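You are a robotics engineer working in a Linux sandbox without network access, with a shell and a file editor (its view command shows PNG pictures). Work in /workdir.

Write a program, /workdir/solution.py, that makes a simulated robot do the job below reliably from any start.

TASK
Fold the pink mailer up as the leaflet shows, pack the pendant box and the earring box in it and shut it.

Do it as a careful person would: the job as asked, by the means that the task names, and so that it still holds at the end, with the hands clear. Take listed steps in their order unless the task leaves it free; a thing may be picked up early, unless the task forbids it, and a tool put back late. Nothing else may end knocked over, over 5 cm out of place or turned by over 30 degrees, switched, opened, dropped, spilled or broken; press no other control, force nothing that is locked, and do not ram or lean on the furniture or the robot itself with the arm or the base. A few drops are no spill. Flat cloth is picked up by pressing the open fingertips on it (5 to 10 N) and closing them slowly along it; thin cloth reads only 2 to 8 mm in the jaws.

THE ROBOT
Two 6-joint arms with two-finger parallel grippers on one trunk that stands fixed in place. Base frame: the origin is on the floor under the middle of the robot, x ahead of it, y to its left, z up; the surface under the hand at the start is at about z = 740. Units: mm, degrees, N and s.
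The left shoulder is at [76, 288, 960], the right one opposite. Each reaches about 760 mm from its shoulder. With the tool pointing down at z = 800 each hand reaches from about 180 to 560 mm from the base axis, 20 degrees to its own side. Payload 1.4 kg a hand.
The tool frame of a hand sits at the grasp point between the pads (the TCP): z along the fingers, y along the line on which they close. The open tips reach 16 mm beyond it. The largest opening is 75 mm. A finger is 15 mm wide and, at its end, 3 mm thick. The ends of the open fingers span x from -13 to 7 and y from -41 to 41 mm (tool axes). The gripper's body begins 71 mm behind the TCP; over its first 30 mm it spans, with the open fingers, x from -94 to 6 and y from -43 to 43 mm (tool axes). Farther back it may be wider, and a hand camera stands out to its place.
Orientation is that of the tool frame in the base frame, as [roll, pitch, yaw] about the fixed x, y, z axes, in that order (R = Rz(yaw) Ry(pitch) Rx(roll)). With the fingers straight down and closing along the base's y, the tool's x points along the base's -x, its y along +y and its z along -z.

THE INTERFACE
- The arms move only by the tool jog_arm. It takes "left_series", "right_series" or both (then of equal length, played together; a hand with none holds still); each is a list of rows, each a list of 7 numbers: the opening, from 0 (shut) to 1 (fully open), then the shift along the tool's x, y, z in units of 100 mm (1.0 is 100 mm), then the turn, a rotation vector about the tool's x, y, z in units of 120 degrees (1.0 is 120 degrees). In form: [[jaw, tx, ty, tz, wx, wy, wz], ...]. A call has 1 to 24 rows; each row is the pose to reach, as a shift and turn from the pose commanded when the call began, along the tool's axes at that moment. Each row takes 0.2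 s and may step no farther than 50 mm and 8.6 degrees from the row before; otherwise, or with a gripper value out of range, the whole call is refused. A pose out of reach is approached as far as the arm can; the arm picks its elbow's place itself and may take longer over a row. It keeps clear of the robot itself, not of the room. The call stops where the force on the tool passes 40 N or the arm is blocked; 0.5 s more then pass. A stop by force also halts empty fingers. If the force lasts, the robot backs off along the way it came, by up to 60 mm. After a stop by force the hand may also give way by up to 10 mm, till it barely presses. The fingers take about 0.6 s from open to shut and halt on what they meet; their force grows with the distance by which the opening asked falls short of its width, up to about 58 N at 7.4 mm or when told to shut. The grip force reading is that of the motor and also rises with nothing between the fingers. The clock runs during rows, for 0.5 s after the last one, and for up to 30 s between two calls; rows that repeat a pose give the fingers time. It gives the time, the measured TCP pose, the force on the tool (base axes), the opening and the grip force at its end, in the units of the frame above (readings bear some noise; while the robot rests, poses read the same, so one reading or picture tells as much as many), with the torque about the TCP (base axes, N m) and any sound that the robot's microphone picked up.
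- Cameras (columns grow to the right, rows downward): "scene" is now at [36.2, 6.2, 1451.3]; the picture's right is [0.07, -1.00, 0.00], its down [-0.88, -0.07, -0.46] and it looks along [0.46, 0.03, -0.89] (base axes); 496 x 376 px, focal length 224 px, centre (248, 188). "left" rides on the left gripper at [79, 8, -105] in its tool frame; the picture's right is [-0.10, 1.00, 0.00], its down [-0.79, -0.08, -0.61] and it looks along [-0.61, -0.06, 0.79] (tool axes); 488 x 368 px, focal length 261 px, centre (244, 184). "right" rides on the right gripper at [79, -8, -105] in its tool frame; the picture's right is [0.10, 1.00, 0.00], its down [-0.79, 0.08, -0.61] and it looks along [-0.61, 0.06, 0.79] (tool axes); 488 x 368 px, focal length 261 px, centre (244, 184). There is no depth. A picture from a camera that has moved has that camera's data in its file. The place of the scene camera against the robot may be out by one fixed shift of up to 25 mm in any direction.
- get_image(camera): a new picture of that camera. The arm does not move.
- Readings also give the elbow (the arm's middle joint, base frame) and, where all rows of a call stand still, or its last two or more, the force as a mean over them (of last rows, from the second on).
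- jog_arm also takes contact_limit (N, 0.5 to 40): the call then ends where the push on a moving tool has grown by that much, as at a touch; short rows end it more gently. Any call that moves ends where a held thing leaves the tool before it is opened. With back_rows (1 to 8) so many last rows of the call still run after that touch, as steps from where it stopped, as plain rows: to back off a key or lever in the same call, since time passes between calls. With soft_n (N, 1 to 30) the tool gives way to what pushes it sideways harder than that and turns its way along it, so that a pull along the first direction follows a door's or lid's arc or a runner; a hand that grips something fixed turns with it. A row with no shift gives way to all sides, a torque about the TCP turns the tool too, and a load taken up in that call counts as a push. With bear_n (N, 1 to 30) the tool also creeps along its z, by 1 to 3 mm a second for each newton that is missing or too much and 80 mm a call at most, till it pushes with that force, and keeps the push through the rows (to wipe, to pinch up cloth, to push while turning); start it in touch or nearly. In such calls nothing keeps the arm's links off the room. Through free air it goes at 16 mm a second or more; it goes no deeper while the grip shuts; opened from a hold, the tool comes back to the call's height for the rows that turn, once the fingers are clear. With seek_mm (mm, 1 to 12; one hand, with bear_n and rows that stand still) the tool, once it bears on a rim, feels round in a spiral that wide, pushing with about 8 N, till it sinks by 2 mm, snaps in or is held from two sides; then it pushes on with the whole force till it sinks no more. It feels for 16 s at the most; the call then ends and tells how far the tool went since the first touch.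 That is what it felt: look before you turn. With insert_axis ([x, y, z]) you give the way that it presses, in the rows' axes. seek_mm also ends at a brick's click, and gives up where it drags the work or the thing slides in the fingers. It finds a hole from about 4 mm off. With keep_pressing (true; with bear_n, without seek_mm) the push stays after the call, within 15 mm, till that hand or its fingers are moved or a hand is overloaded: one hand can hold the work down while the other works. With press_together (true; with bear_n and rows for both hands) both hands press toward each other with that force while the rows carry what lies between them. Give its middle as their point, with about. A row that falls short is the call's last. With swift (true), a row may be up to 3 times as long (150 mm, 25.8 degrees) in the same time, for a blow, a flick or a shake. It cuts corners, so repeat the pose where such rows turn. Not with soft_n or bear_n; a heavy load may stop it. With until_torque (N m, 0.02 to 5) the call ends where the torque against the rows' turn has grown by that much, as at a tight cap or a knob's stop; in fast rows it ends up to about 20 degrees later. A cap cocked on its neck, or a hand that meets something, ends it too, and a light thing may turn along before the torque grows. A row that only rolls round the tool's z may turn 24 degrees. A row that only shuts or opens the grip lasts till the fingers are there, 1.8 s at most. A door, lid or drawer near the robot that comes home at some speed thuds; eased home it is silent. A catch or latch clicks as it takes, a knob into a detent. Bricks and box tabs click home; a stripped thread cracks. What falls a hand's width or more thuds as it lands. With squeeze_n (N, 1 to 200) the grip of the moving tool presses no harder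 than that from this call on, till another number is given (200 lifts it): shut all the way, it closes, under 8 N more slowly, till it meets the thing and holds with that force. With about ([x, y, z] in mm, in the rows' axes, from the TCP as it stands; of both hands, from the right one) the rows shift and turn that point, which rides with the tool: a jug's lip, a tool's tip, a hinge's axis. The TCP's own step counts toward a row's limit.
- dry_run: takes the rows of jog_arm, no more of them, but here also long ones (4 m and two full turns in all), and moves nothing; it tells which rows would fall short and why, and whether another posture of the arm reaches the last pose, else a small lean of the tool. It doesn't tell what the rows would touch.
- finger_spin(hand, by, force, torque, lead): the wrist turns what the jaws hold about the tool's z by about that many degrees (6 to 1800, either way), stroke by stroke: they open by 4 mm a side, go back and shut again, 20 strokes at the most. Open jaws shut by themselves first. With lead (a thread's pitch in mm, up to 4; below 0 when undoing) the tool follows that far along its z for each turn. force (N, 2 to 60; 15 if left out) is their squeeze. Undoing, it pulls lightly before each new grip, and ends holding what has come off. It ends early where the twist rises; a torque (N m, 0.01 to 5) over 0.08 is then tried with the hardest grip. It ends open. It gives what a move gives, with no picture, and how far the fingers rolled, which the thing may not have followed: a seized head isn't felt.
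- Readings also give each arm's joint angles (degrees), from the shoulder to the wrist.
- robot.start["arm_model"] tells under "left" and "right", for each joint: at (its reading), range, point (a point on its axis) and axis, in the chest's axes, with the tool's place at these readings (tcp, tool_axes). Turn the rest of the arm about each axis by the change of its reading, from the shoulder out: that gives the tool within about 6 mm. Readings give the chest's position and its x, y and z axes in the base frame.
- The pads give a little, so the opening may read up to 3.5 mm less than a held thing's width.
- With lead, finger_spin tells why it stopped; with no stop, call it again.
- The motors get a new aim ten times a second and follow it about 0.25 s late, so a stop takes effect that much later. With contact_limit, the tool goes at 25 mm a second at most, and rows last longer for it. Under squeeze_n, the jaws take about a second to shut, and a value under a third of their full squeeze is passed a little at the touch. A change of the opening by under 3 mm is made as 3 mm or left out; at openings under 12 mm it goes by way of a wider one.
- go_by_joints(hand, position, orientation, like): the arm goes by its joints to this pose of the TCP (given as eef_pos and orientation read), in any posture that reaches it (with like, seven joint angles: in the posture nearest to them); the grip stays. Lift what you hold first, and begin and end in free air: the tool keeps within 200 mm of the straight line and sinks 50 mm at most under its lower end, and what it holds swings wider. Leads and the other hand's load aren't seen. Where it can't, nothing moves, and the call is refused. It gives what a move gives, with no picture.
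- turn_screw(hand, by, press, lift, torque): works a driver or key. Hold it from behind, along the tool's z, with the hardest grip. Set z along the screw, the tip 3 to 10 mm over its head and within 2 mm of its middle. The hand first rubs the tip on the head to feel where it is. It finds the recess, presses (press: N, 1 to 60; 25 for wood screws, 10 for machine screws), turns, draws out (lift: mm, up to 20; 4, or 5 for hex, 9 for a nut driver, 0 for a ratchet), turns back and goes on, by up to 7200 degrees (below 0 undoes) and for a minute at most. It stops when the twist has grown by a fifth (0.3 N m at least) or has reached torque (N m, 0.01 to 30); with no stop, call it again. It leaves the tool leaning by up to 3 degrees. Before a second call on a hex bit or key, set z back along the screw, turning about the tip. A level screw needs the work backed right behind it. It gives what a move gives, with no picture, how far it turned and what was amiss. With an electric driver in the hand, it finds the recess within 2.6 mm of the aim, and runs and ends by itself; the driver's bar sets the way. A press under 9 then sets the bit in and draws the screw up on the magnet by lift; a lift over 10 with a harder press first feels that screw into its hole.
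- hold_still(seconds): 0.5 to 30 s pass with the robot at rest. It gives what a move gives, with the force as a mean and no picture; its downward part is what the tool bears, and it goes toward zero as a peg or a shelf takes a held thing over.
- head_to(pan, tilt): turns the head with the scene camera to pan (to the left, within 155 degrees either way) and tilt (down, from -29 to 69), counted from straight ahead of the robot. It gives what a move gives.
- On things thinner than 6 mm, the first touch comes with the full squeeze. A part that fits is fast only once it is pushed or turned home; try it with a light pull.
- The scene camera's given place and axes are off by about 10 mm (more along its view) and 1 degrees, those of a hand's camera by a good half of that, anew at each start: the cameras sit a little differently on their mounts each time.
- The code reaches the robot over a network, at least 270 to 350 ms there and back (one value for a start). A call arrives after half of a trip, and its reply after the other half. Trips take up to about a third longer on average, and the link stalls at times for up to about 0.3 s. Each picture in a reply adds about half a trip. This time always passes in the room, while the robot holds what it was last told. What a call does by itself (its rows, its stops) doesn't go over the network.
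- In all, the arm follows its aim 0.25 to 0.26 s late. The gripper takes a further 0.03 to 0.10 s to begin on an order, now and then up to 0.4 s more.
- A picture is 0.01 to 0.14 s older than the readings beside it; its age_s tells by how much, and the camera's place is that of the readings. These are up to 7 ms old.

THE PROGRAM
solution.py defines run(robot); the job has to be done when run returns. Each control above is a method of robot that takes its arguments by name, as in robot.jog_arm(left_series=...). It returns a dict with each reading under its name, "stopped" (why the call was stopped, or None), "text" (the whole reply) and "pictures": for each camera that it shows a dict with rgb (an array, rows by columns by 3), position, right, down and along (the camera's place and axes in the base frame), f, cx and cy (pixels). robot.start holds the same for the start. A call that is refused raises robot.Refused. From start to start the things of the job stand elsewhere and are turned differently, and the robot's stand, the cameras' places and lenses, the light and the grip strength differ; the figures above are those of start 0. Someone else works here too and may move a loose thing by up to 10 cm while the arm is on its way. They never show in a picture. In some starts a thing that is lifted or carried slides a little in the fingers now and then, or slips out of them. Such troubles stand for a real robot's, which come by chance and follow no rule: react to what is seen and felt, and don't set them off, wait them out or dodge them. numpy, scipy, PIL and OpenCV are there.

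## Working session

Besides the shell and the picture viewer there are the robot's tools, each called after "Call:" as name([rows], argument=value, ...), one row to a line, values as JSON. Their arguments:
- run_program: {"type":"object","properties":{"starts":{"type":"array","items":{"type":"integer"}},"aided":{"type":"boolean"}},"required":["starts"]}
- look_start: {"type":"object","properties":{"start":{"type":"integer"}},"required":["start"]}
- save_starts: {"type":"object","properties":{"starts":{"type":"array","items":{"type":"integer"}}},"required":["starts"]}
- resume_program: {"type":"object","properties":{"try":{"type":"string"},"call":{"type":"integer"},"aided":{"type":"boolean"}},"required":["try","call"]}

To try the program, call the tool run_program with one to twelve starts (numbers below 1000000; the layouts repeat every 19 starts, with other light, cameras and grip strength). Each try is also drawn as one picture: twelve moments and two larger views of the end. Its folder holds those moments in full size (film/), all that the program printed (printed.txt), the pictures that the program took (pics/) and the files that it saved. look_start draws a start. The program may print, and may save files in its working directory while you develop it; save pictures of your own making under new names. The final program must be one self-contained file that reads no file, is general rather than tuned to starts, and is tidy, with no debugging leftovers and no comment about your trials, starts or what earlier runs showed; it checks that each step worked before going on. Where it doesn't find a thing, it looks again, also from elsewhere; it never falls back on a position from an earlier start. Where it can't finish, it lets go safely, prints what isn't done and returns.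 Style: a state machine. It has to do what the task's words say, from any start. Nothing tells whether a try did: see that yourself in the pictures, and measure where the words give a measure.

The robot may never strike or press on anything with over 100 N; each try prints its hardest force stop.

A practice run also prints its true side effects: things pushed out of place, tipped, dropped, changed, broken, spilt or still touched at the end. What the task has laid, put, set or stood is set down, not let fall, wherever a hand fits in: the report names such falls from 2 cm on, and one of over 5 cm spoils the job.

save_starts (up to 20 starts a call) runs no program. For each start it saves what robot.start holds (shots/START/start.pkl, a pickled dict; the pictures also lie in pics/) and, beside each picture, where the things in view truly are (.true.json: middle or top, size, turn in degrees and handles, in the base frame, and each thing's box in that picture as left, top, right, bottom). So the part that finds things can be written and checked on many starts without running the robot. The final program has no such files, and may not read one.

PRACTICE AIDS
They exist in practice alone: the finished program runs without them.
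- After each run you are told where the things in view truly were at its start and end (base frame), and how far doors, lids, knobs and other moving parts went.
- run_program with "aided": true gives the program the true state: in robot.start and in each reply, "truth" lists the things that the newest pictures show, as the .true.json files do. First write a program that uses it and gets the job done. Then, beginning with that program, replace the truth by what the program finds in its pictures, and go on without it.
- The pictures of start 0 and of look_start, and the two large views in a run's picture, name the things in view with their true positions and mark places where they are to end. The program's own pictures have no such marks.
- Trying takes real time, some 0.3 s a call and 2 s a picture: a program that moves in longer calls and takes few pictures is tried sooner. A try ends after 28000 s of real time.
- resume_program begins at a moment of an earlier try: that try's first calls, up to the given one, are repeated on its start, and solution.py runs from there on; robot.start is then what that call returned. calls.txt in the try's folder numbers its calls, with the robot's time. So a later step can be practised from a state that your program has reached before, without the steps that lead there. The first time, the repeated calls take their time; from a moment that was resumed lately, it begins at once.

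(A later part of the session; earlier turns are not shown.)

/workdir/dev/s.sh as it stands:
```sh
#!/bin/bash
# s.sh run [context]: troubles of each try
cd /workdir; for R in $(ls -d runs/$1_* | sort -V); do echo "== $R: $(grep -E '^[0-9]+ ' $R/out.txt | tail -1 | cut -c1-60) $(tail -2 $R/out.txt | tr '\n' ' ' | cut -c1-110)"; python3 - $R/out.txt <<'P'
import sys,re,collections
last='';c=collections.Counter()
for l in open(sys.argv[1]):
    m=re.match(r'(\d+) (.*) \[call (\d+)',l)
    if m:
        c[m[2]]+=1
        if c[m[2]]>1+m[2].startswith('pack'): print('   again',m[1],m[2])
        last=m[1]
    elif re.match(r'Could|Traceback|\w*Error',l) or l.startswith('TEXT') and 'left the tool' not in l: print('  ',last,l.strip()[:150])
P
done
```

Call:
run_program(starts=[23,24,26,29,31,32,22,25], aided=true)

```text
start 23: the program ran to its end; ended at 1507 s after 616 calls; force stops 0; side effects: none; picture: runs/127_start23/film.png
truly, at the start (base frame, mm): pink mailer middle [424.0, -25.0, 741.0], turned -105.0 degrees; pendant box middle [517.0, -282.0, 757.0], turned -56.0 degrees; pink mailer inside top [428.0, -26.0, 743.0], turned -105.0 degrees; earring box middle [430.0, -341.0, 757.0], turned -56.0 degrees; pink mailer right inner wall middle [376.0, -208.0, 741.0], turned to 0.0 degrees (shut 90.0, open 0.0); pink mailer right wall top middle [384.0, -175.0, 741.0], turned to 0.0 degrees (shut 90.0, open 0.0); pink mailer right outer wall middle [393.0, -141.0, 741.0], turned to -0.0 degrees (shut 90.0, open 0.0); order board middle [476.0, -310.0, 744.0], turned -56.0 degrees; pink mailer right front ear middle [315.0, -109.0, 741.0], turned to -0.0 degrees (shut 90.0, open 0.0); pink mailer right back ear middle [477.0, -152.0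, 741.0], turned to 0.0 degrees (shut 90.0, open 0.0); pink mailer right lid wing middle [562.0, -165.0, 741.0], turned to 0.0 degrees (shut 90.0, open 0.0); pink mailer front wall middle [341.0, -3.0, 741.0], turned to 0.0 degrees (shut 90.0, open 0.0); pink mailer back wall middle [507.0, -47.0, 741.0], turned to -0.0 degrees (shut 90.0, open 0.0); pink mailer left inner wall middle [472.0, 158.0, 741.0], turned to 0.0 degrees (shut 90.0, open 0.0); pink mailer left front ear middle [370.0, 101.0, 741.0], turned to -0.0 degrees (shut 90.0, open 0.0); pink mailer left wall top middle [463.0, 125.0, 741.0], turned to 0.0 degrees (shut 90.0, open 0.0)
truly, at the end (base frame, mm): order board middle [476.0, -310.0, 744.0], turned -56.0 degrees; pink mailer left wall top middle [429.0, 202.0, 805.0], turned to 88.3 degrees (shut 90.0, open 0.0); pink mailer left outer wall middle [429.0, 205.0, 773.0], turned to 89.6 degrees (shut 90.0, open 0.0); pink mailer left lid wing middle [430.0, 191.0, 779.0], turned to 96.6 degrees (shut 90.0, open 0.0); pink mailer lid middle [432.0, 117.0, 802.0], turned to 91.2 degrees (shut 90.0, open 0.0); pink mailer front wall middle [377.0, 115.0, 773.0], turned to 89.3 degrees (shut 90.0, open 0.0); pink mailer tuck flap middle [380.0, 115.0, 772.0], turned to 88.4 degrees (shut 90.0, open 0.0); pink mailer back wall middle [485.0, 118.0, 773.0], turned to 91.0 degrees (shut 90.0, open 0.0); pink mailer right wall top middle [434.0, 31.0, 805.0], turned to 84.1 degrees (shut 90.0, open 0.0); pink mailer right inner wall middle [434.0, 35.0, 774.0], turned to 95.2 degrees (shut 90.0, open 0.0); pink mailer right outer wall middle [434.0, 28.0, 773.0], turned to 89.6 degrees (shut 90.0, open 0.0)
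truly, parts that move: pink mailer right inner wall turns from 90 (shut) to 0 (open) degrees: 0 at the start, 0 to 109 on the way, 95.2 at the end; pink mailer right wall top turns from 90 (shut) to 0 (open) degrees: 0 at the start, -0.6 to 98.8 on the way, 84.1 at the end; pink mailer right outer wall turns from 90 (shut) to 0 (open) degrees: -0 at the start, -0.6 to 90.4 on the way, 89.6 at the end; pink mailer right front ear turns from 90 (shut) to 0 (open) degrees: -0 at the start, -0 to 165.2 on the way, 89.5 at the end; pink mailer right back ear turns from 90 (shut) to 0 (open) degrees: 0 at the start, -77.8 to 159.9 on the way, 89.5 at the end; pink mailer right lid wing turns from 90 (shut) to 0 (open) degrees: 0 at the start, -1.4 to 172 on the way, 96.5 at the end; pink mailer front wall turns from 90 (shut) to 0 (open) degrees: 0 at the start, 0 to 89.8 on the way, 89.3 at the end; pink mailer back wall turns from 90 (shut) to 0 (open) degrees: -0 at the start, -0.1 to 162.3 on the way, 91 at the end

start 24: the program ran to its end; ended at 1544 s after 642 calls; force stops 0; side effects: none; picture: runs/127_start24/film.png
truly, at the start (base frame, mm): pink mailer middle [367.0, 188.0, 741.0], turned -124.0 degrees; pendant box middle [294.0, -219.0, 757.0], turned 175.0 degrees; pink mailer inside top [370.0, 186.0, 743.0], turned -124.0 degrees; earring box middle [304.0, -114.0, 757.0], turned 175.0 degrees; pink mailer front wall middle [296.0, 235.0, 741.0], turned to 0.0 degrees (shut 90.0, open 0.0); pink mailer back wall middle [438.0, 140.0, 741.0], turned to -0.0 degrees (shut 90.0, open 0.0); pink mailer right outer wall middle [300.0, 88.0, 741.0], turned to -0.0 degrees (shut 90.0, open 0.0); pink mailer right front ear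 middle [237.0, 144.0, 741.0], turned to -0.0 degrees (shut 90.0, open 0.0); pink mailer left outer wall middle [434.0, 288.0, 741.0], turned to -0.0 degrees (shut 90.0, open 0.0); pink mailer right back ear middle [377.0, 51.0, 741.0], turned to 0.0 degrees (shut 90.0, open 0.0); pink mailer left front ear middle [358.0, 325.0, 741.0], turned to -0.0 degrees (shut 90.0, open 0.0); order board middle [299.0, -169.0, 744.0], turned 175.0 degrees; pink mailer right wall top middle [281.0, 59.0, 741.0], turned to 0.0 degrees (shut 90.0, open 0.0); pink mailer left back ear middle [497.0, 232.0, 741.0], turned to 0.0 degrees (shut 90.0, open 0.0); pink mailer left wall top middle [453.0, 317.0, 741.0], turned to 0.0 degrees (shut 90.0, open 0.0); pink mailer lid middle [508.0, 94.0, 741.0], turned to -0.0 degrees (shut 90.0, open 0.0)
truly, at the end (base frame, mm): pink mailer left wall top middle [430.0, 192.0, 805.0], turned to 83.1 degrees (shut 90.0, open 0.0); pink mailer left outer wall middle [430.0, 196.0, 773.0], turned to 89.6 degrees (shut 90.0, open 0.0); pink mailer left inner wall middle [430.0, 189.0, 774.0], turned to 96.2 degrees (shut 90.0, open 0.0); pink mailer left lid wing middle [431.0, 182.0, 779.0], turned to 95.4 degrees (shut 90.0, open 0.0); order board middle [296.0, -175.0, 744.0], turned 177.0 degrees; pink mailer lid middle [433.0, 107.0, 802.0], turned to 91.3 degrees (shut 90.0, open 0.0); pink mailer front wall middle [378.0, 105.0, 773.0], turned to 89.4 degrees (shut 90.0, open 0.0); pink mailer tuck flap middle [381.0, 105.0, 772.0], turned to 88.2 degrees (shut 90.0, open 0.0); pink mailer back wall middle [486.0, 109.0, 773.0], turned to 91.0 degrees (shut 90.0, open 0.0); pink mailer right wall top middle [436.0, 22.0, 805.0], turned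 to 86.7 degrees (shut 90.0, open 0.0); pink mailer right inner wall middle [435.0, 26.0, 774.0], turned to 93.1 degrees (shut 90.0, open 0.0); pink mailer right outer wall middle [436.0, 19.0, 773.0], turned to 89.6 degrees (shut 90.0, open 0.0)
truly, parts that move: pink mailer front wall turns from 90 (shut) to 0 (open) degrees: 0 at the start, 0 to 90.5 on the way, 89.4 at the end; pink mailer back wall turns from 90 (shut) to 0 (open) degrees: -0 at the start, -0.1 to 161 on the way, 91 at the end; pink mailer right outer wall turns from 90 (shut) to 0 (open) degrees: -0 at the start, -0.6 to 90.4 on the way, 89.6 at the end; pink mailer right front ear turns from 90 (shut) to 0 (open) degrees: -0 at the start, -0 to 162.1 on the way, 89.5 at the end; pink mailer left outer wall turns from 90 (shut) to 0 (open) degrees: -0 at the start, -0 to 90.4 on the way, 89.6 at the end; pink mailer right back ear turns from 90 (shut) to 0 (open) degrees: 0 at the start, -73.3 to 157 on the way, 89.5 at the end; pink mailer left front ear turns from 90 (shut) to 0 (open) degrees: -0 at the start, -1.2 to 167.3 on the way, 89.5 at the end; pink mailer right wall top turns from 90 (shut) to 0 (open) degrees: 0 at the start, -0.6 to 98.9 on the way, 86.7 at the end

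start 26: the program ran to its end; ended at 1600 s after 656 calls; force stops 0; side effects: none; picture: runs/127_start26/film.png
truly, at the start (base frame, mm): pink mailer middle [290.0, 56.0, 741.0], turned -68.0 degrees; pendant box middle [389.0, -315.0, 757.0], turned -173.0 degrees; pink mailer inside top [293.0, 57.0, 743.0], turned -68.0 degrees; earring box middle [376.0, -210.0, 757.0], turned -173.0 degrees; order board middle [383.0, -265.0, 744.0], turned -173.0 degrees; pink mailer right inner wall middle [360.0, -120.0, 741.0], turned to 0.0 degrees (shut 90.0, open 0.0); pink mailer right wall top middle [348.0, -88.0, 741.0], turned to 0.0 degrees (shut 90.0, open 0.0); pink mailer right front ear middle [252.0, -76.0, 741.0], turned to -0.0 degrees (shut 90.0, open 0.0); pink mailer right outer wall middle [335.0, -55.0, 741.0], turned to -0.0 degrees (shut 90.0, open 0.0); pink mailer left lid wing middle [409.0, 212.0, 741.0], turned to 0.0 degrees (shut 90.0, open 0.0); pink mailer right back ear middle [408.0, -14.0, 741.0], turned to 0.0 degrees (shut 90.0, open 0.0); pink mailer left back ear middle [327.0, 188.0, 741.0], turned to 0.0 degrees (shut 90.0, open 0.0); pink mailer left inner wall middle [219.0, 231.0, 741.0], turned to 0.0 degrees (shut 90.0, open 0.0); pink mailer front wall middle [211.0, 24.0, 741.0], turned to 0.0 degrees (shut 90.0, open 0.0); pink mailer left wall top middle [232.0, 199.0, 741.0], turned to 0.0 degrees (shut 90.0, open 0.0); pink mailer left outer wall middle [245.0, 167.0, 741.0], turned to -0.0 degrees (shut 90.0, open 0.0)
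truly, at the end (base frame, mm): order board middle [383.0, -265.0, 744.0], turned -173.0 degrees; pink mailer left wall top middle [431.0, 193.0, 805.0], turned to 83.3 degrees (shut 90.0, open 0.0); pink mailer left outer wall middle [431.0, 196.0, 773.0], turned to 89.6 degrees (shut 90.0, open 0.0); pink mailer left inner wall middle [431.0, 189.0, 774.0], turned to 96.0 degrees (shut 90.0, open 0.0); pink mailer left lid wing middle [432.0, 183.0, 779.0], turned to 95.3 degrees (shut 90.0, open 0.0); pink mailer lid middle [431.0, 108.0, 803.0], turned to 91.2 degrees (shut 90.0, open 0.0); pink mailer front wall middle [376.0, 108.0, 773.0], turned to 89.4 degrees (shut 90.0, open 0.0); pink mailer tuck flap middle [379.0, 108.0, 773.0], turned to 88.4 degrees (shut 90.0, open 0.0); pink mailer back wall middle [484.0, 107.0, 773.0], turned to 91.0 degrees (shut 90.0, open 0.0); pink mailer right wall top middle [429.0, 23.0, 805.0], turned to 83.7 degrees (shut 90.0, open 0.0); pink mailer right inner wall middle [429.0, 26.0, 774.0], turned to 95.6 degrees (shut 90.0, open 0.0); pink mailer right outer wall middle [429.0, 19.0, 773.0], turned to 89.6 degrees (shut 90.0, open 0.0)
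truly, parts that move: pink mailer right inner wall turns from 90 (shut) to 0 (open) degrees: 0 at the start, 0 to 111.3 on the way, 95.6 at the end; pink mailer right wall top turns from 90 (shut) to 0 (open) degrees: 0 at the start, -0.6 to 98.4 on the way, 83.7 at the end; pink mailer right front ear turns from 90 (shut) to 0 (open) degrees: -0 at the start, -0 to 163.9 on the way, 89.5 at the end; pink mailer right outer wall turns from 90 (shut) to 0 (open) degrees: -0 at the start, -0.8 to 90.4 on the way, 89.6 at the end; pink mailer left lid wing turns from 90 (shut) to 0 (open) degrees: 0 at the start, -25.2 to 172 on the way, 95.3 at the end; pink mailer right back ear turns from 90 (shut) to 0 (open) degrees: 0 at the start, -77.7 to 156.1 on the way, 90 at the end; pink mailer left back ear turns from 90 (shut) to 0 (open) degrees: 0 at the start, -77.7 to 172 on the way, 89.5 at the end; pink mailer left inner wall turns from 90 (shut) to 0 (open) degrees: 0 at the start, -0.1 to 107 on the way, 96 at the end

start 29: the program ran to its end; ended at 1571 s after 648 calls; force stops 0; side effects: none; picture: runs/127_start29/film.png
truly, at the start (base frame, mm): pink mailer middle [434.0, 232.0, 741.0], turned -92.0 degrees; pendant box middle [509.0, -93.0, 757.0], turned -23.0 degrees; pink mailer inside top [438.0, 231.0, 743.0], turned -92.0 degrees; earring box middle [468.0, -189.0, 757.0], turned -23.0 degrees; pink mailer front wall middle [349.0, 234.0, 741.0], turned to 0.0 degrees (shut 90.0, open 0.0); pink mailer right front ear middle [347.0, 126.0, 741.0], turned to -0.0 degrees (shut 90.0, open 0.0); pink mailer left front ear middle [354.0, 343.0, 741.0], turned to -0.0 degrees (shut 90.0, open 0.0); pink mailer right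 outer wall middle [430.0, 112.0, 741.0], turned to -0.0 degrees (shut 90.0, open 0.0); pink mailer left outer wall middle [438.0, 351.0, 741.0], turned to -0.0 degrees (shut 90.0, open 0.0); pink mailer back wall middle [520.0, 229.0, 741.0], turned to -0.0 degrees (shut 90.0, open 0.0); pink mailer right wall top middle [429.0, 77.0, 741.0], turned to 0.0 degrees (shut 90.0, open 0.0); pink mailer left wall top middle [439.0, 386.0, 741.0], turned to 0.0 degrees (shut 90.0, open 0.0); pink mailer right back ear middle [515.0, 120.0, 741.0], turned to 0.0 degrees (shut 90.0, open 0.0); pink mailer right inner wall middle [428.0, 43.0, 741.0], turned to 0.0 degrees (shut 90.0, open 0.0); pink mailer left back ear middle [522.0, 338.0, 741.0], turned to 0.0 degrees (shut 90.0, open 0.0); pink mailer left inner wall middle [440.0, 421.0, 741.0], turned to 0.0 degrees (shut 90.0, open 0.0)
truly, at the end (base frame, mm): pink mailer left wall top middle [419.0, 206.0, 805.0], turned to 83.3 degrees (shut 90.0, open 0.0); pink mailer left outer wall middle [419.0, 209.0, 773.0], turned to 89.6 degrees (shut 90.0, open 0.0); pink mailer left inner wall middle [419.0, 202.0, 774.0], turned to 96.0 degrees (shut 90.0, open 0.0); pink mailer left lid wing middle [421.0, 196.0, 779.0], turned to 95.0 degrees (shut 90.0, open 0.0); pink mailer lid middle [424.0, 121.0, 802.0], turned to 91.2 degrees (shut 90.0, open 0.0); pink mailer front wall middle [369.0, 118.0, 773.0], turned to 89.4 degrees (shut 90.0, open 0.0); pink mailer tuck flap middle [372.0, 118.0, 772.0], turned to 88.4 degrees (shut 90.0, open 0.0); pink mailer back wall middle [477.0, 124.0, 773.0], turned to 91.0 degrees (shut 90.0, open 0.0); order board middle [489.0, -139.0, 744.0], turned -23.0 degrees; pink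 mailer right wall top middle [428.0, 36.0, 805.0], turned to 87.3 degrees (shut 90.0, open 0.0); pink mailer right inner wall middle [428.0, 39.0, 774.0], turned to 92.9 degrees (shut 90.0, open 0.0); pink mailer right outer wall middle [428.0, 33.0, 773.0], turned to 89.6 degrees (shut 90.0, open 0.0)
truly, parts that move: pink mailer front wall turns from 90 (shut) to 0 (open) degrees: 0 at the start, 0 to 92.7 on the way, 89.4 at the end; pink mailer right front ear turns from 90 (shut) to 0 (open) degrees: -0 at the start, -0 to 162.4 on the way, 89.5 at the end; pink mailer left front ear turns from 90 (shut) to 0 (open) degrees: -0 at the start, -1.5 to 163.7 on the way, 89.5 at the end; pink mailer right outer wall turns from 90 (shut) to 0 (open) degrees: -0 at the start, -0.6 to 90.4 on the way, 89.6 at the end; pink mailer left outer wall turns from 90 (shut) to 0 (open) degrees: -0 at the start, -0 to 90.4 on the way, 89.6 at the end; pink mailer back wall turns from 90 (shut) to 0 (open) degrees: -0 at the start, -0.1 to 161.1 on the way, 91 at the end; pink mailer right wall top turns from 90 (shut) to 0 (open) degrees: 0 at the start, -0.6 to 98.7 on the way, 87.3 at the end; pink mailer left wall top turns from 90 (shut) to 0 (open) degrees: 0 at the start, -0.1 to 99 on the way, 83.3 at the end

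start 31: the program ran to its end; ended at 1537 s after 632 calls; force stops 0; side effects: none; picture: runs/127_start31/film.png
truly, at the start (base frame, mm): pink mailer middle [290.0, 248.0, 741.0], turned -66.0 degrees; pendant box middle [371.0, -163.0, 757.0], turned -172.0 degrees; pink mailer inside top [293.0, 249.0, 743.0], turned -66.0 degrees; earring box middle [357.0, -59.0, 757.0], turned -172.0 degrees; pink mailer back wall middle [368.0, 282.0, 741.0], turned to -0.0 degrees (shut 90.0, open 0.0); pink mailer front wall middle [212.0, 214.0, 741.0], turned to 0.0 degrees (shut 90.0, open 0.0); pink mailer left outer wall middle [242.0, 358.0, 741.0], turned to -0.0 degrees (shut 90.0, open 0.0); pink mailer left back ear middle [323.0, 381.0, 741.0], turned to 0.0 degrees (shut 90.0, open 0.0); pink mailer right outer wall middle [338.0, 138.0, 741.0], turned to -0.0 degrees (shut 90.0, open 0.0); pink mailer right back ear middle [410.0, 182.0, 741.0], turned to 0.0 degrees (shut 90.0, open 0.0); pink mailer left wall top middle [228.0, 390.0, 741.0], turned to 0.0 degrees (shut 90.0, open 0.0); pink mailer right front ear middle [256.0, 114.0, 741.0], turned to -0.0 degrees (shut 90.0, open 0.0); pink mailer lid middle [445.0, 316.0, 741.0], turned to -0.0 degrees (shut 90.0, open 0.0); pink mailer right wall top middle [352.0, 106.0, 741.0], turned to 0.0 degrees (shut 90.0, open 0.0); pink mailer left lid wing middle [405.0, 407.0, 741.0], turned to 0.0 degrees (shut 90.0, open 0.0); pink mailer left inner wall middle [214.0, 421.0, 741.0], turned to 0.0 degrees (shut 90.0, open 0.0)
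truly, at the end (base frame, mm): pink mailer left wall top middle [422.0, 204.0, 805.0], turned to 82.8 degrees (shut 90.0, open 0.0); pink mailer left outer wall middle [422.0, 207.0, 773.0], turned to 89.6 degrees (shut 90.0, open 0.0); pink mailer left inner wall middle [422.0, 200.0, 774.0], turned to 96.5 degrees (shut 90.0, open 0.0); pink mailer left lid wing middle [424.0, 193.0, 779.0], turned to 96.6 degrees (shut 90.0, open 0.0); pink mailer lid middle [423.0, 118.0, 802.0], turned to 91.3 degrees (shut 90.0, open 0.0); pink mailer front wall middle [368.0, 118.0, 773.0], turned to 89.3 degrees (shut 90.0, open 0.0); pink mailer tuck flap middle [371.0, 118.0, 772.0], turned to 88.2 degrees (shut 90.0, open 0.0); order board middle [364.0, -113.0, 744.0], turned -172.0 degrees; pink mailer back wall middle [476.0, 119.0, 773.0], turned to 91.0 degrees (shut 90.0, open 0.0); pink mailer right wall top middle [423.0, 33.0, 805.0], turned to 86.6 degrees (shut 90.0, open 0.0); pink mailer right inner wall middle [423.0, 37.0, 774.0], turned to 93.4 degrees (shut 90.0, open 0.0); pink mailer right outer wall middle [423.0, 30.0, 773.0], turned to 89.6 degrees (shut 90.0, open 0.0); mailer leaflet middle [740.0, 322.0, 873.0], turned -100.0 degrees
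truly, parts that move: pink mailer back wall turns from 90 (shut) to 0 (open) degrees: -0 at the start, -0.1 to 160.8 on the way, 91 at the end; pink mailer front wall turns from 90 (shut) to 0 (open) degrees: 0 at the start, 0 to 89.7 on the way, 89.3 at the end; pink mailer left outer wall turns from 90 (shut) to 0 (open) degrees: -0 at the start, -0 to 90.4 on the way, 89.6 at the end; pink mailer left back ear turns from 90 (shut) to 0 (open) degrees: 0 at the start, -72.1 to 171.3 on the way, 89.5 at the end; pink mailer right outer wall turns from 90 (shut) to 0 (open) degrees: -0 at the start, -0.6 to 90.4 on the way, 89.6 at the end; pink mailer right back ear turns from 90 (shut) to 0 (open) degrees: 0 at the start, -72.1 to 162 on the way, 89.5 at the end; pink mailer left wall top turns from 90 (shut) to 0 (open) degrees: 0 at the start, 0 to 99 on the way, 82.8 at the end; pink mailer right front ear turns from 90 (shut) to 0 (open) degrees: -0 at the start, -0 to 159.8 on the way, 89.5 at the end

start 32: the program ran to its end; ended at 1479 s after 610 calls; force stops 0; side effects: none; picture: runs/127_start32/film.png
truly, at the start (base frame, mm): pink mailer middle [338.0, 166.0, 741.0], turned -113.0 degrees; pendant box middle [403.0, -161.0, 757.0], turned 126.0 degrees; pink mailer inside top [342.0, 164.0, 743.0], turned -113.0 degrees; earring box middle [487.0, -99.0, 757.0], turned 126.0 degrees; pink mailer front wall middle [260.0, 200.0, 741.0], turned to 0.0 degrees (shut 90.0, open 0.0); pink mailer left front ear middle [304.0, 299.0, 741.0], turned to -0.0 degrees (shut 90.0, open 0.0); pink mailer left outer wall middle [386.0, 276.0, 741.0], turned to -0.0 degrees (shut 90.0, open 0.0); pink mailer left wall top middle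 [400.0, 308.0, 741.0], turned to 0.0 degrees (shut 90.0, open 0.0); pink mailer back wall middle [417.0, 132.0, 741.0], turned to -0.0 degrees (shut 90.0, open 0.0); pink mailer left back ear middle [459.0, 232.0, 741.0], turned to 0.0 degrees (shut 90.0, open 0.0); pink mailer left inner wall middle [414.0, 339.0, 741.0], turned to 0.0 degrees (shut 90.0, open 0.0); pink mailer right front ear middle [218.0, 100.0, 741.0], turned to -0.0 degrees (shut 90.0, open 0.0); pink mailer right outer wall middle [291.0, 56.0, 741.0], turned to -0.0 degrees (shut 90.0, open 0.0); pink mailer right back ear middle [372.0, 33.0, 741.0], turned to 0.0 degrees (shut 90.0, open 0.0); pink mailer right wall top middle [277.0, 24.0, 741.0], turned to 0.0 degrees (shut 90.0, open 0.0); pink mailer lid middle [494.0, 98.0, 741.0], turned to -0.0 degrees (shut 90.0, open 0.0)
truly, at the end (base frame, mm): pink mailer left wall top middle [414.0, 206.0, 805.0], turned to 83.8 degrees (shut 90.0, open 0.0); pink mailer left outer wall middle [414.0, 209.0, 773.0], turned to 89.6 degrees (shut 90.0, open 0.0); pink mailer left inner wall middle [414.0, 202.0, 774.0], turned to 95.5 degrees (shut 90.0, open 0.0); pink mailer left lid wing middle [416.0, 196.0, 779.0], turned to 94.9 degrees (shut 90.0, open 0.0); pink mailer lid middle [418.0, 121.0, 802.0], turned to 91.2 degrees (shut 90.0, open 0.0); pink mailer front wall middle [364.0, 118.0, 773.0], turned to 89.3 degrees (shut 90.0, open 0.0); pink mailer tuck flap middle [367.0, 118.0, 772.0], turned to 88.4 degrees (shut 90.0, open 0.0); order board middle [443.0, -131.0, 744.0], turned 126.0 degrees; pink mailer back wall middle [471.0, 123.0, 773.0], turned to 91.0 degrees (shut 90.0, open 0.0); pink mailer right wall top middle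 [422.0, 36.0, 805.0], turned to 85.3 degrees (shut 90.0, open 0.0); pink mailer right inner wall middle [422.0, 39.0, 774.0], turned to 94.0 degrees (shut 90.0, open 0.0); pink mailer right outer wall middle [422.0, 32.0, 773.0], turned to 89.6 degrees (shut 90.0, open 0.0)
truly, parts that move: pink mailer front wall turns from 90 (shut) to 0 (open) degrees: 0 at the start, 0 to 89.7 on the way, 89.3 at the end; pink mailer left front ear turns from 90 (shut) to 0 (open) degrees: -0 at the start, -1.4 to 167.2 on the way, 89.5 at the end; pink mailer left outer wall turns from 90 (shut) to 0 (open) degrees: -0 at the start, -0 to 90.4 on the way, 89.6 at the end; pink mailer left wall top turns from 90 (shut) to 0 (open) degrees: 0 at the start, -0.1 to 99.1 on the way, 83.8 at the end; pink mailer back wall turns from 90 (shut) to 0 (open) degrees: -0 at the start, -0.1 to 160.6 on the way, 91 at the end; pink mailer left back ear turns from 90 (shut) to 0 (open) degrees: 0 at the start, -70.5 to 167.8 on the way, 89.5 at the end; pink mailer left inner wall turns from 90 (shut) to 0 (open) degrees: 0 at the start, 0 to 110.1 on the way, 95.5 at the end; pink mailer right front ear turns from 90 (shut) to 0 (open) degrees: -0 at the start, -0 to 161.7 on the way, 89.5 at the end

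start 22: the program ran to its end; ended at 151 s after 34 calls; force stops 0; side effects: none; picture: runs/127_start22/film.png
truly, at the start (base frame, mm): pink mailer middle [364.0, 71.0, 741.0], turned -100.0 degrees; pendant box middle [474.0, -262.0, 757.0], turned -111.0 degrees; pink mailer inside top [368.0, 70.0, 743.0], turned -100.0 degrees; earring box middle [376.0, -224.0, 757.0], turned -111.0 degrees; pink mailer right inner wall middle [331.0, -116.0, 741.0], turned to 0.0 degrees (shut 90.0, open 0.0); order board middle [428.0, -244.0, 744.0], turned -111.0 degrees; pink mailer right wall top middle [337.0, -82.0, 741.0], turned to 0.0 degrees (shut 90.0, open 0.0); pink mailer right outer wall middle [343.0, -48.0, 741.0], turned to -0.0 degrees (shut 90.0, open 0.0); pink mailer right back ear middle [428.0, -51.0, 741.0], turned to 0.0 degrees (shut 90.0, open 0.0); pink mailer right front ear middle [262.0, -22.0, 741.0], turned to -0.0 degrees (shut 90.0, open 0.0); pink mailer right lid wing middle [514.0, -57.0, 741.0], turned to 0.0 degrees (shut 90.0, open 0.0); pink mailer left inner wall middle [396.0, 257.0, 741.0], turned to 0.0 degrees (shut 90.0, open 0.0); pink mailer back wall middle [448.0, 56.0, 741.0], turned to -0.0 degrees (shut 90.0, open 0.0); pink mailer left wall top middle [390.0, 223.0, 741.0], turned to 0.0 degrees (shut 90.0, open 0.0); pink mailer front wall middle [280.0, 85.0, 741.0], turned to 0.0 degrees (shut 90.0, open 0.0); pink mailer left front ear middle [300.0, 192.0, 741.0], turned to -0.0 degrees (shut 90.0, open 0.0)
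truly, at the end (base frame, mm): pink mailer middle [364.0, 71.0, 741.0], turned -100.0 degrees; pendant box middle [474.0, -262.0, 757.0], turned -111.0 degrees; pink mailer inside top [368.0, 70.0, 743.0], turned -100.0 degrees; earring box middle [376.0, -224.0, 757.0], turned -111.0 degrees; pink mailer left inner wall middle [396.0, 257.0, 741.0], turned to 0.0 degrees (shut 90.0, open 0.0); order board middle [428.0, -244.0, 744.0], turned -111.0 degrees; pink mailer left wall top middle [390.0, 223.0, 741.0], turned to 0.0 degrees (shut 90.0, open 0.0); pink mailer left front ear middle [300.0, 192.0, 741.0], turned to -0.0 degrees (shut 90.0, open 0.0); pink mailer left outer wall middle [384.0, 189.0, 741.0], turned to -0.0 degrees (shut 90.0, open 0.0); pink mailer left back ear middle [465.0, 163.0, 741.0], turned to 0.0 degrees (shut 90.0, open 0.0); pink mailer right inner wall middle [331.0, -116.0, 741.0], turned to 0.0 degrees (shut 90.0, open 0.0); pink mailer front wall middle [280.0, 85.0, 741.0], turned to 0.0 degrees (shut 90.0, open 0.0); pink mailer right wall top middle [337.0, -82.0, 741.0], turned to 0.0 degrees (shut 90.0, open 0.0); pink mailer left lid wing middle [548.0, 140.0, 741.0], turned to 0.0 degrees (shut 90.0, open 0.0); pink mailer right outer wall middle [343.0, -48.0, 741.0], turned to -0.0 degrees (shut 90.0, open 0.0); pink mailer back wall middle [448.0, 56.0, 741.0], turned to -0.0 degrees (shut 90.0, open 0.0)
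truly, parts that move: pink mailer right inner wall turns from 90 (shut) to 0 (open) degrees: 0 at the start, 0 to 0 on the way, 0 at the end; pink mailer right wall top turns from 90 (shut) to 0 (open) degrees: 0 at the start, 0 to 0 on the way, 0 at the end; pink mailer right outer wall turns from 90 (shut) to 0 (open) degrees: -0 at the start, -0 to -0 on the way, -0 at the end; pink mailer right back ear turns from 90 (shut) to 0 (open) degrees: 0 at the start, 0 to 0 on the way, 0 at the end; pink mailer right front ear turns from 90 (shut) to 0 (open) degrees: -0 at the start, -0 to -0 on the way, -0 at the end; pink mailer right lid wing turns from 90 (shut) to 0 (open) degrees: 0 at the start, 0 to 0 on the way, 0 at the end; pink mailer left inner wall turns from 90 (shut) to 0 (open) degrees: 0 at the start, 0 to 0 on the way, 0 at the end; pink mailer back wall turns from 90 (shut) to 0 (open) degrees: -0 at the start, -0 to -0 on the way, -0 at the end

start 25: the program ran to its end; ended at 1269 s after 476 calls; force stops 0; side effects: none; picture: runs/127_start25/film.png
truly, at the start (base frame, mm): pink mailer middle [495.0, 218.0, 741.0], turned -101.0 degrees; pendant box middle [577.0, -188.0, 757.0], turned 157.0 degrees; pink mailer inside top [498.0, 217.0, 743.0], turned -101.0 degrees; earring box middle [618.0, -91.0, 757.0], turned 157.0 degrees; pink mailer left front ear middle [432.0, 340.0, 741.0], turned to -0.0 degrees (shut 90.0, open 0.0); pink mailer left inner wall middle [529.0, 404.0, 741.0], turned to 0.0 degrees (shut 90.0, open 0.0); pink mailer front wall middle [411.0, 234.0, 741.0], turned to 0.0 degrees (shut 90.0, open 0.0); pink mailer left wall top middle [523.0, 370.0, 741.0], turned to 0.0 degrees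 (shut 90.0, open 0.0); pink mailer left outer wall middle [517.0, 336.0, 741.0], turned to -0.0 degrees (shut 90.0, open 0.0)
truly, at the end (base frame, mm): pink mailer middle [424.0, 114.0, 741.0], turned -90.0 degrees; pendant box middle [431.0, 139.0, 752.0], turned 90.0 degrees; pink mailer inside top [428.0, 115.0, 743.0], turned -90.0 degrees; earring box middle [618.0, -91.0, 757.0], turned 157.0 degrees; pink mailer tuck flap middle [483.0, 115.0, 937.0], turned to 0.2 degrees (shut 90.0, open 0.0); pink mailer right lid wing middle [481.0, 15.0, 857.0], turned to 0.1 degrees (shut 90.0, open 0.0); pink mailer right wall top middle [424.0, 29.0, 805.0], turned to 85.6 degrees (shut 90.0, open 0.0); pink mailer lid middle [480.0, 115.0, 857.0], turned to -1.1 degrees (shut 90.0, open 0.0); pink mailer right front ear middle [394.0, 29.0, 772.0], turned to 89.5 degrees (shut 90.0, open 0.0); pink mailer right inner wall middle [424.0, 33.0, 774.0], turned to 94.8 degrees (shut 90.0, open 0.0); pink mailer right outer wall middle [424.0, 26.0, 773.0], turned to 89.6 degrees (shut 90.0, open 0.0); pink mailer right back ear middle [455.0, 30.0, 772.0], turned to 89.5 degrees (shut 90.0, open 0.0); pink mailer front wall middle [369.0, 114.0, 773.0], turned to 89.4 degrees (shut 90.0, open 0.0); pink mailer back wall middle [478.0, 115.0, 773.0], turned to 89.3 degrees (shut 90.0, open 0.0); pink mailer left wall top middle [423.0, 200.0, 805.0], turned to 82.6 degrees (shut 90.0, open 0.0); pink mailer left lid wing middle [481.0, 215.0, 857.0], turned to -2.5 degrees (shut 90.0, open 0.0)
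truly, parts that move: pink mailer left front ear turns from 90 (shut) to 0 (open) degrees: -0 at the start, -1.5 to 168.1 on the way, 89.5 at the end; pink mailer left inner wall turns from 90 (shut) to 0 (open) degrees: 0 at the start, -0.1 to 111.5 on the way, 96.7 at the end; pink mailer front wall turns from 90 (shut) to 0 (open) degrees: 0 at the start, 0 to 89.4 on the way, 89.4 at the end; pink mailer left wall top turns from 90 (shut) to 0 (open) degrees: 0 at the start, -0.1 to 99.3 on the way, 82.6 at the end; pink mailer left outer wall turns from 90 (shut) to 0 (open) degrees: -0 at the start, -0 to 90.4 on the way, 89.6 at the end; pink mailer left back ear turns from 90 (shut) to 0 (open) degrees: 0 at the start, -77.5 to 166.5 on the way, 89.5 at the end; pink mailer right front ear turns from 90 (shut) to 0 (open) degrees: -0 at the start, -0 to 165.7 on the way, 89.5 at the end; pink mailer back wall turns from 90 (shut) to 0 (open) degrees: -0 at the start, -0.1 to 162.2 on the way, 89.3 at the end
```

```bash
cd /workdir; dev/s.sh 127
```

```text
== runs/127_start22: 5 survey the table [call 34 t 150 cpu 117] STOPPED END cpu 116 wall 229 calls 34 
   1 Could not survey the table: the mailer is nowhere in sight.
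   again 2 survey the table
   2 Could not survey the table: the mailer is nowhere in sight.
   again 3 survey the table
   3 Could not survey the table: the mailer is nowhere in sight.
   again 4 survey the table
   4 Could not survey the table: the mailer is nowhere in sight.
   again 5 survey the table
== runs/127_start23: 38 stand clear [call 615 t 1502 cpu 101] The mailer is folded, packed and shut. END cpu 101 wall 931 calls 616 
== runs/127_start24: 41 stand clear [call 641 t 1539 cpu 113] The mailer is folded, packed and shut. END cpu 113 wall 953 calls 642 
   2 Could not see how the mailer stands: the mailer does not look as expected.
   again 3 move the mailer to work on the back wall
== runs/127_start25: 32 pack the earring box [call 476 t 1268 cpu 87] STOPPED END cpu 87 wall 740 calls 476 
   28 Could not pack the earring box: the right hand cannot reach its aim.
   29 Could not pack the earring box: the right hand cannot reach its aim.
   again 30 pack the earring box
   30 Could not pack the earring box: the right hand cannot reach its aim.
   again 31 pack the earring box
   31 Could not pack the earring box: the right hand cannot reach its aim.
   again 32 pack the earring box
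== runs/127_start26: 40 stand clear [call 655 t 1596 cpu 123] The mailer is folded, packed and shut. END cpu 122 wall 994 calls 656 
   again 3 move the mailer to work on the back wall
   14 Could not see how the mailer stands: the right hand finds no free way.
== runs/127_start29: 41 stand clear [call 647 t 1566 cpu 107] The mailer is folded, packed and shut. END cpu 106 wall 952 calls 648 
   8 Could not lift the front wall: the mailer is not where it was.
   again 9 lift the front wall
== runs/127_start31: 41 stand clear [call 631 t 1532 cpu 117] The mailer is folded, packed and shut. END cpu 116 wall 934 calls 632 
   1 TEXT 31 ["left hand out of reach, approached as far as the arm can: row 14 (row 14: the arm would meet the robot's body; short by 3.0 mm and 8.0 degre
   1 Could not survey the table: the left hand fell short of its aim.
   again 2 survey the table
== runs/127_start32: 39 stand clear [call 609 t 1474 cpu 101] The mailer is folded, packed and shut. END cpu 100 wall 917 calls 610 
```

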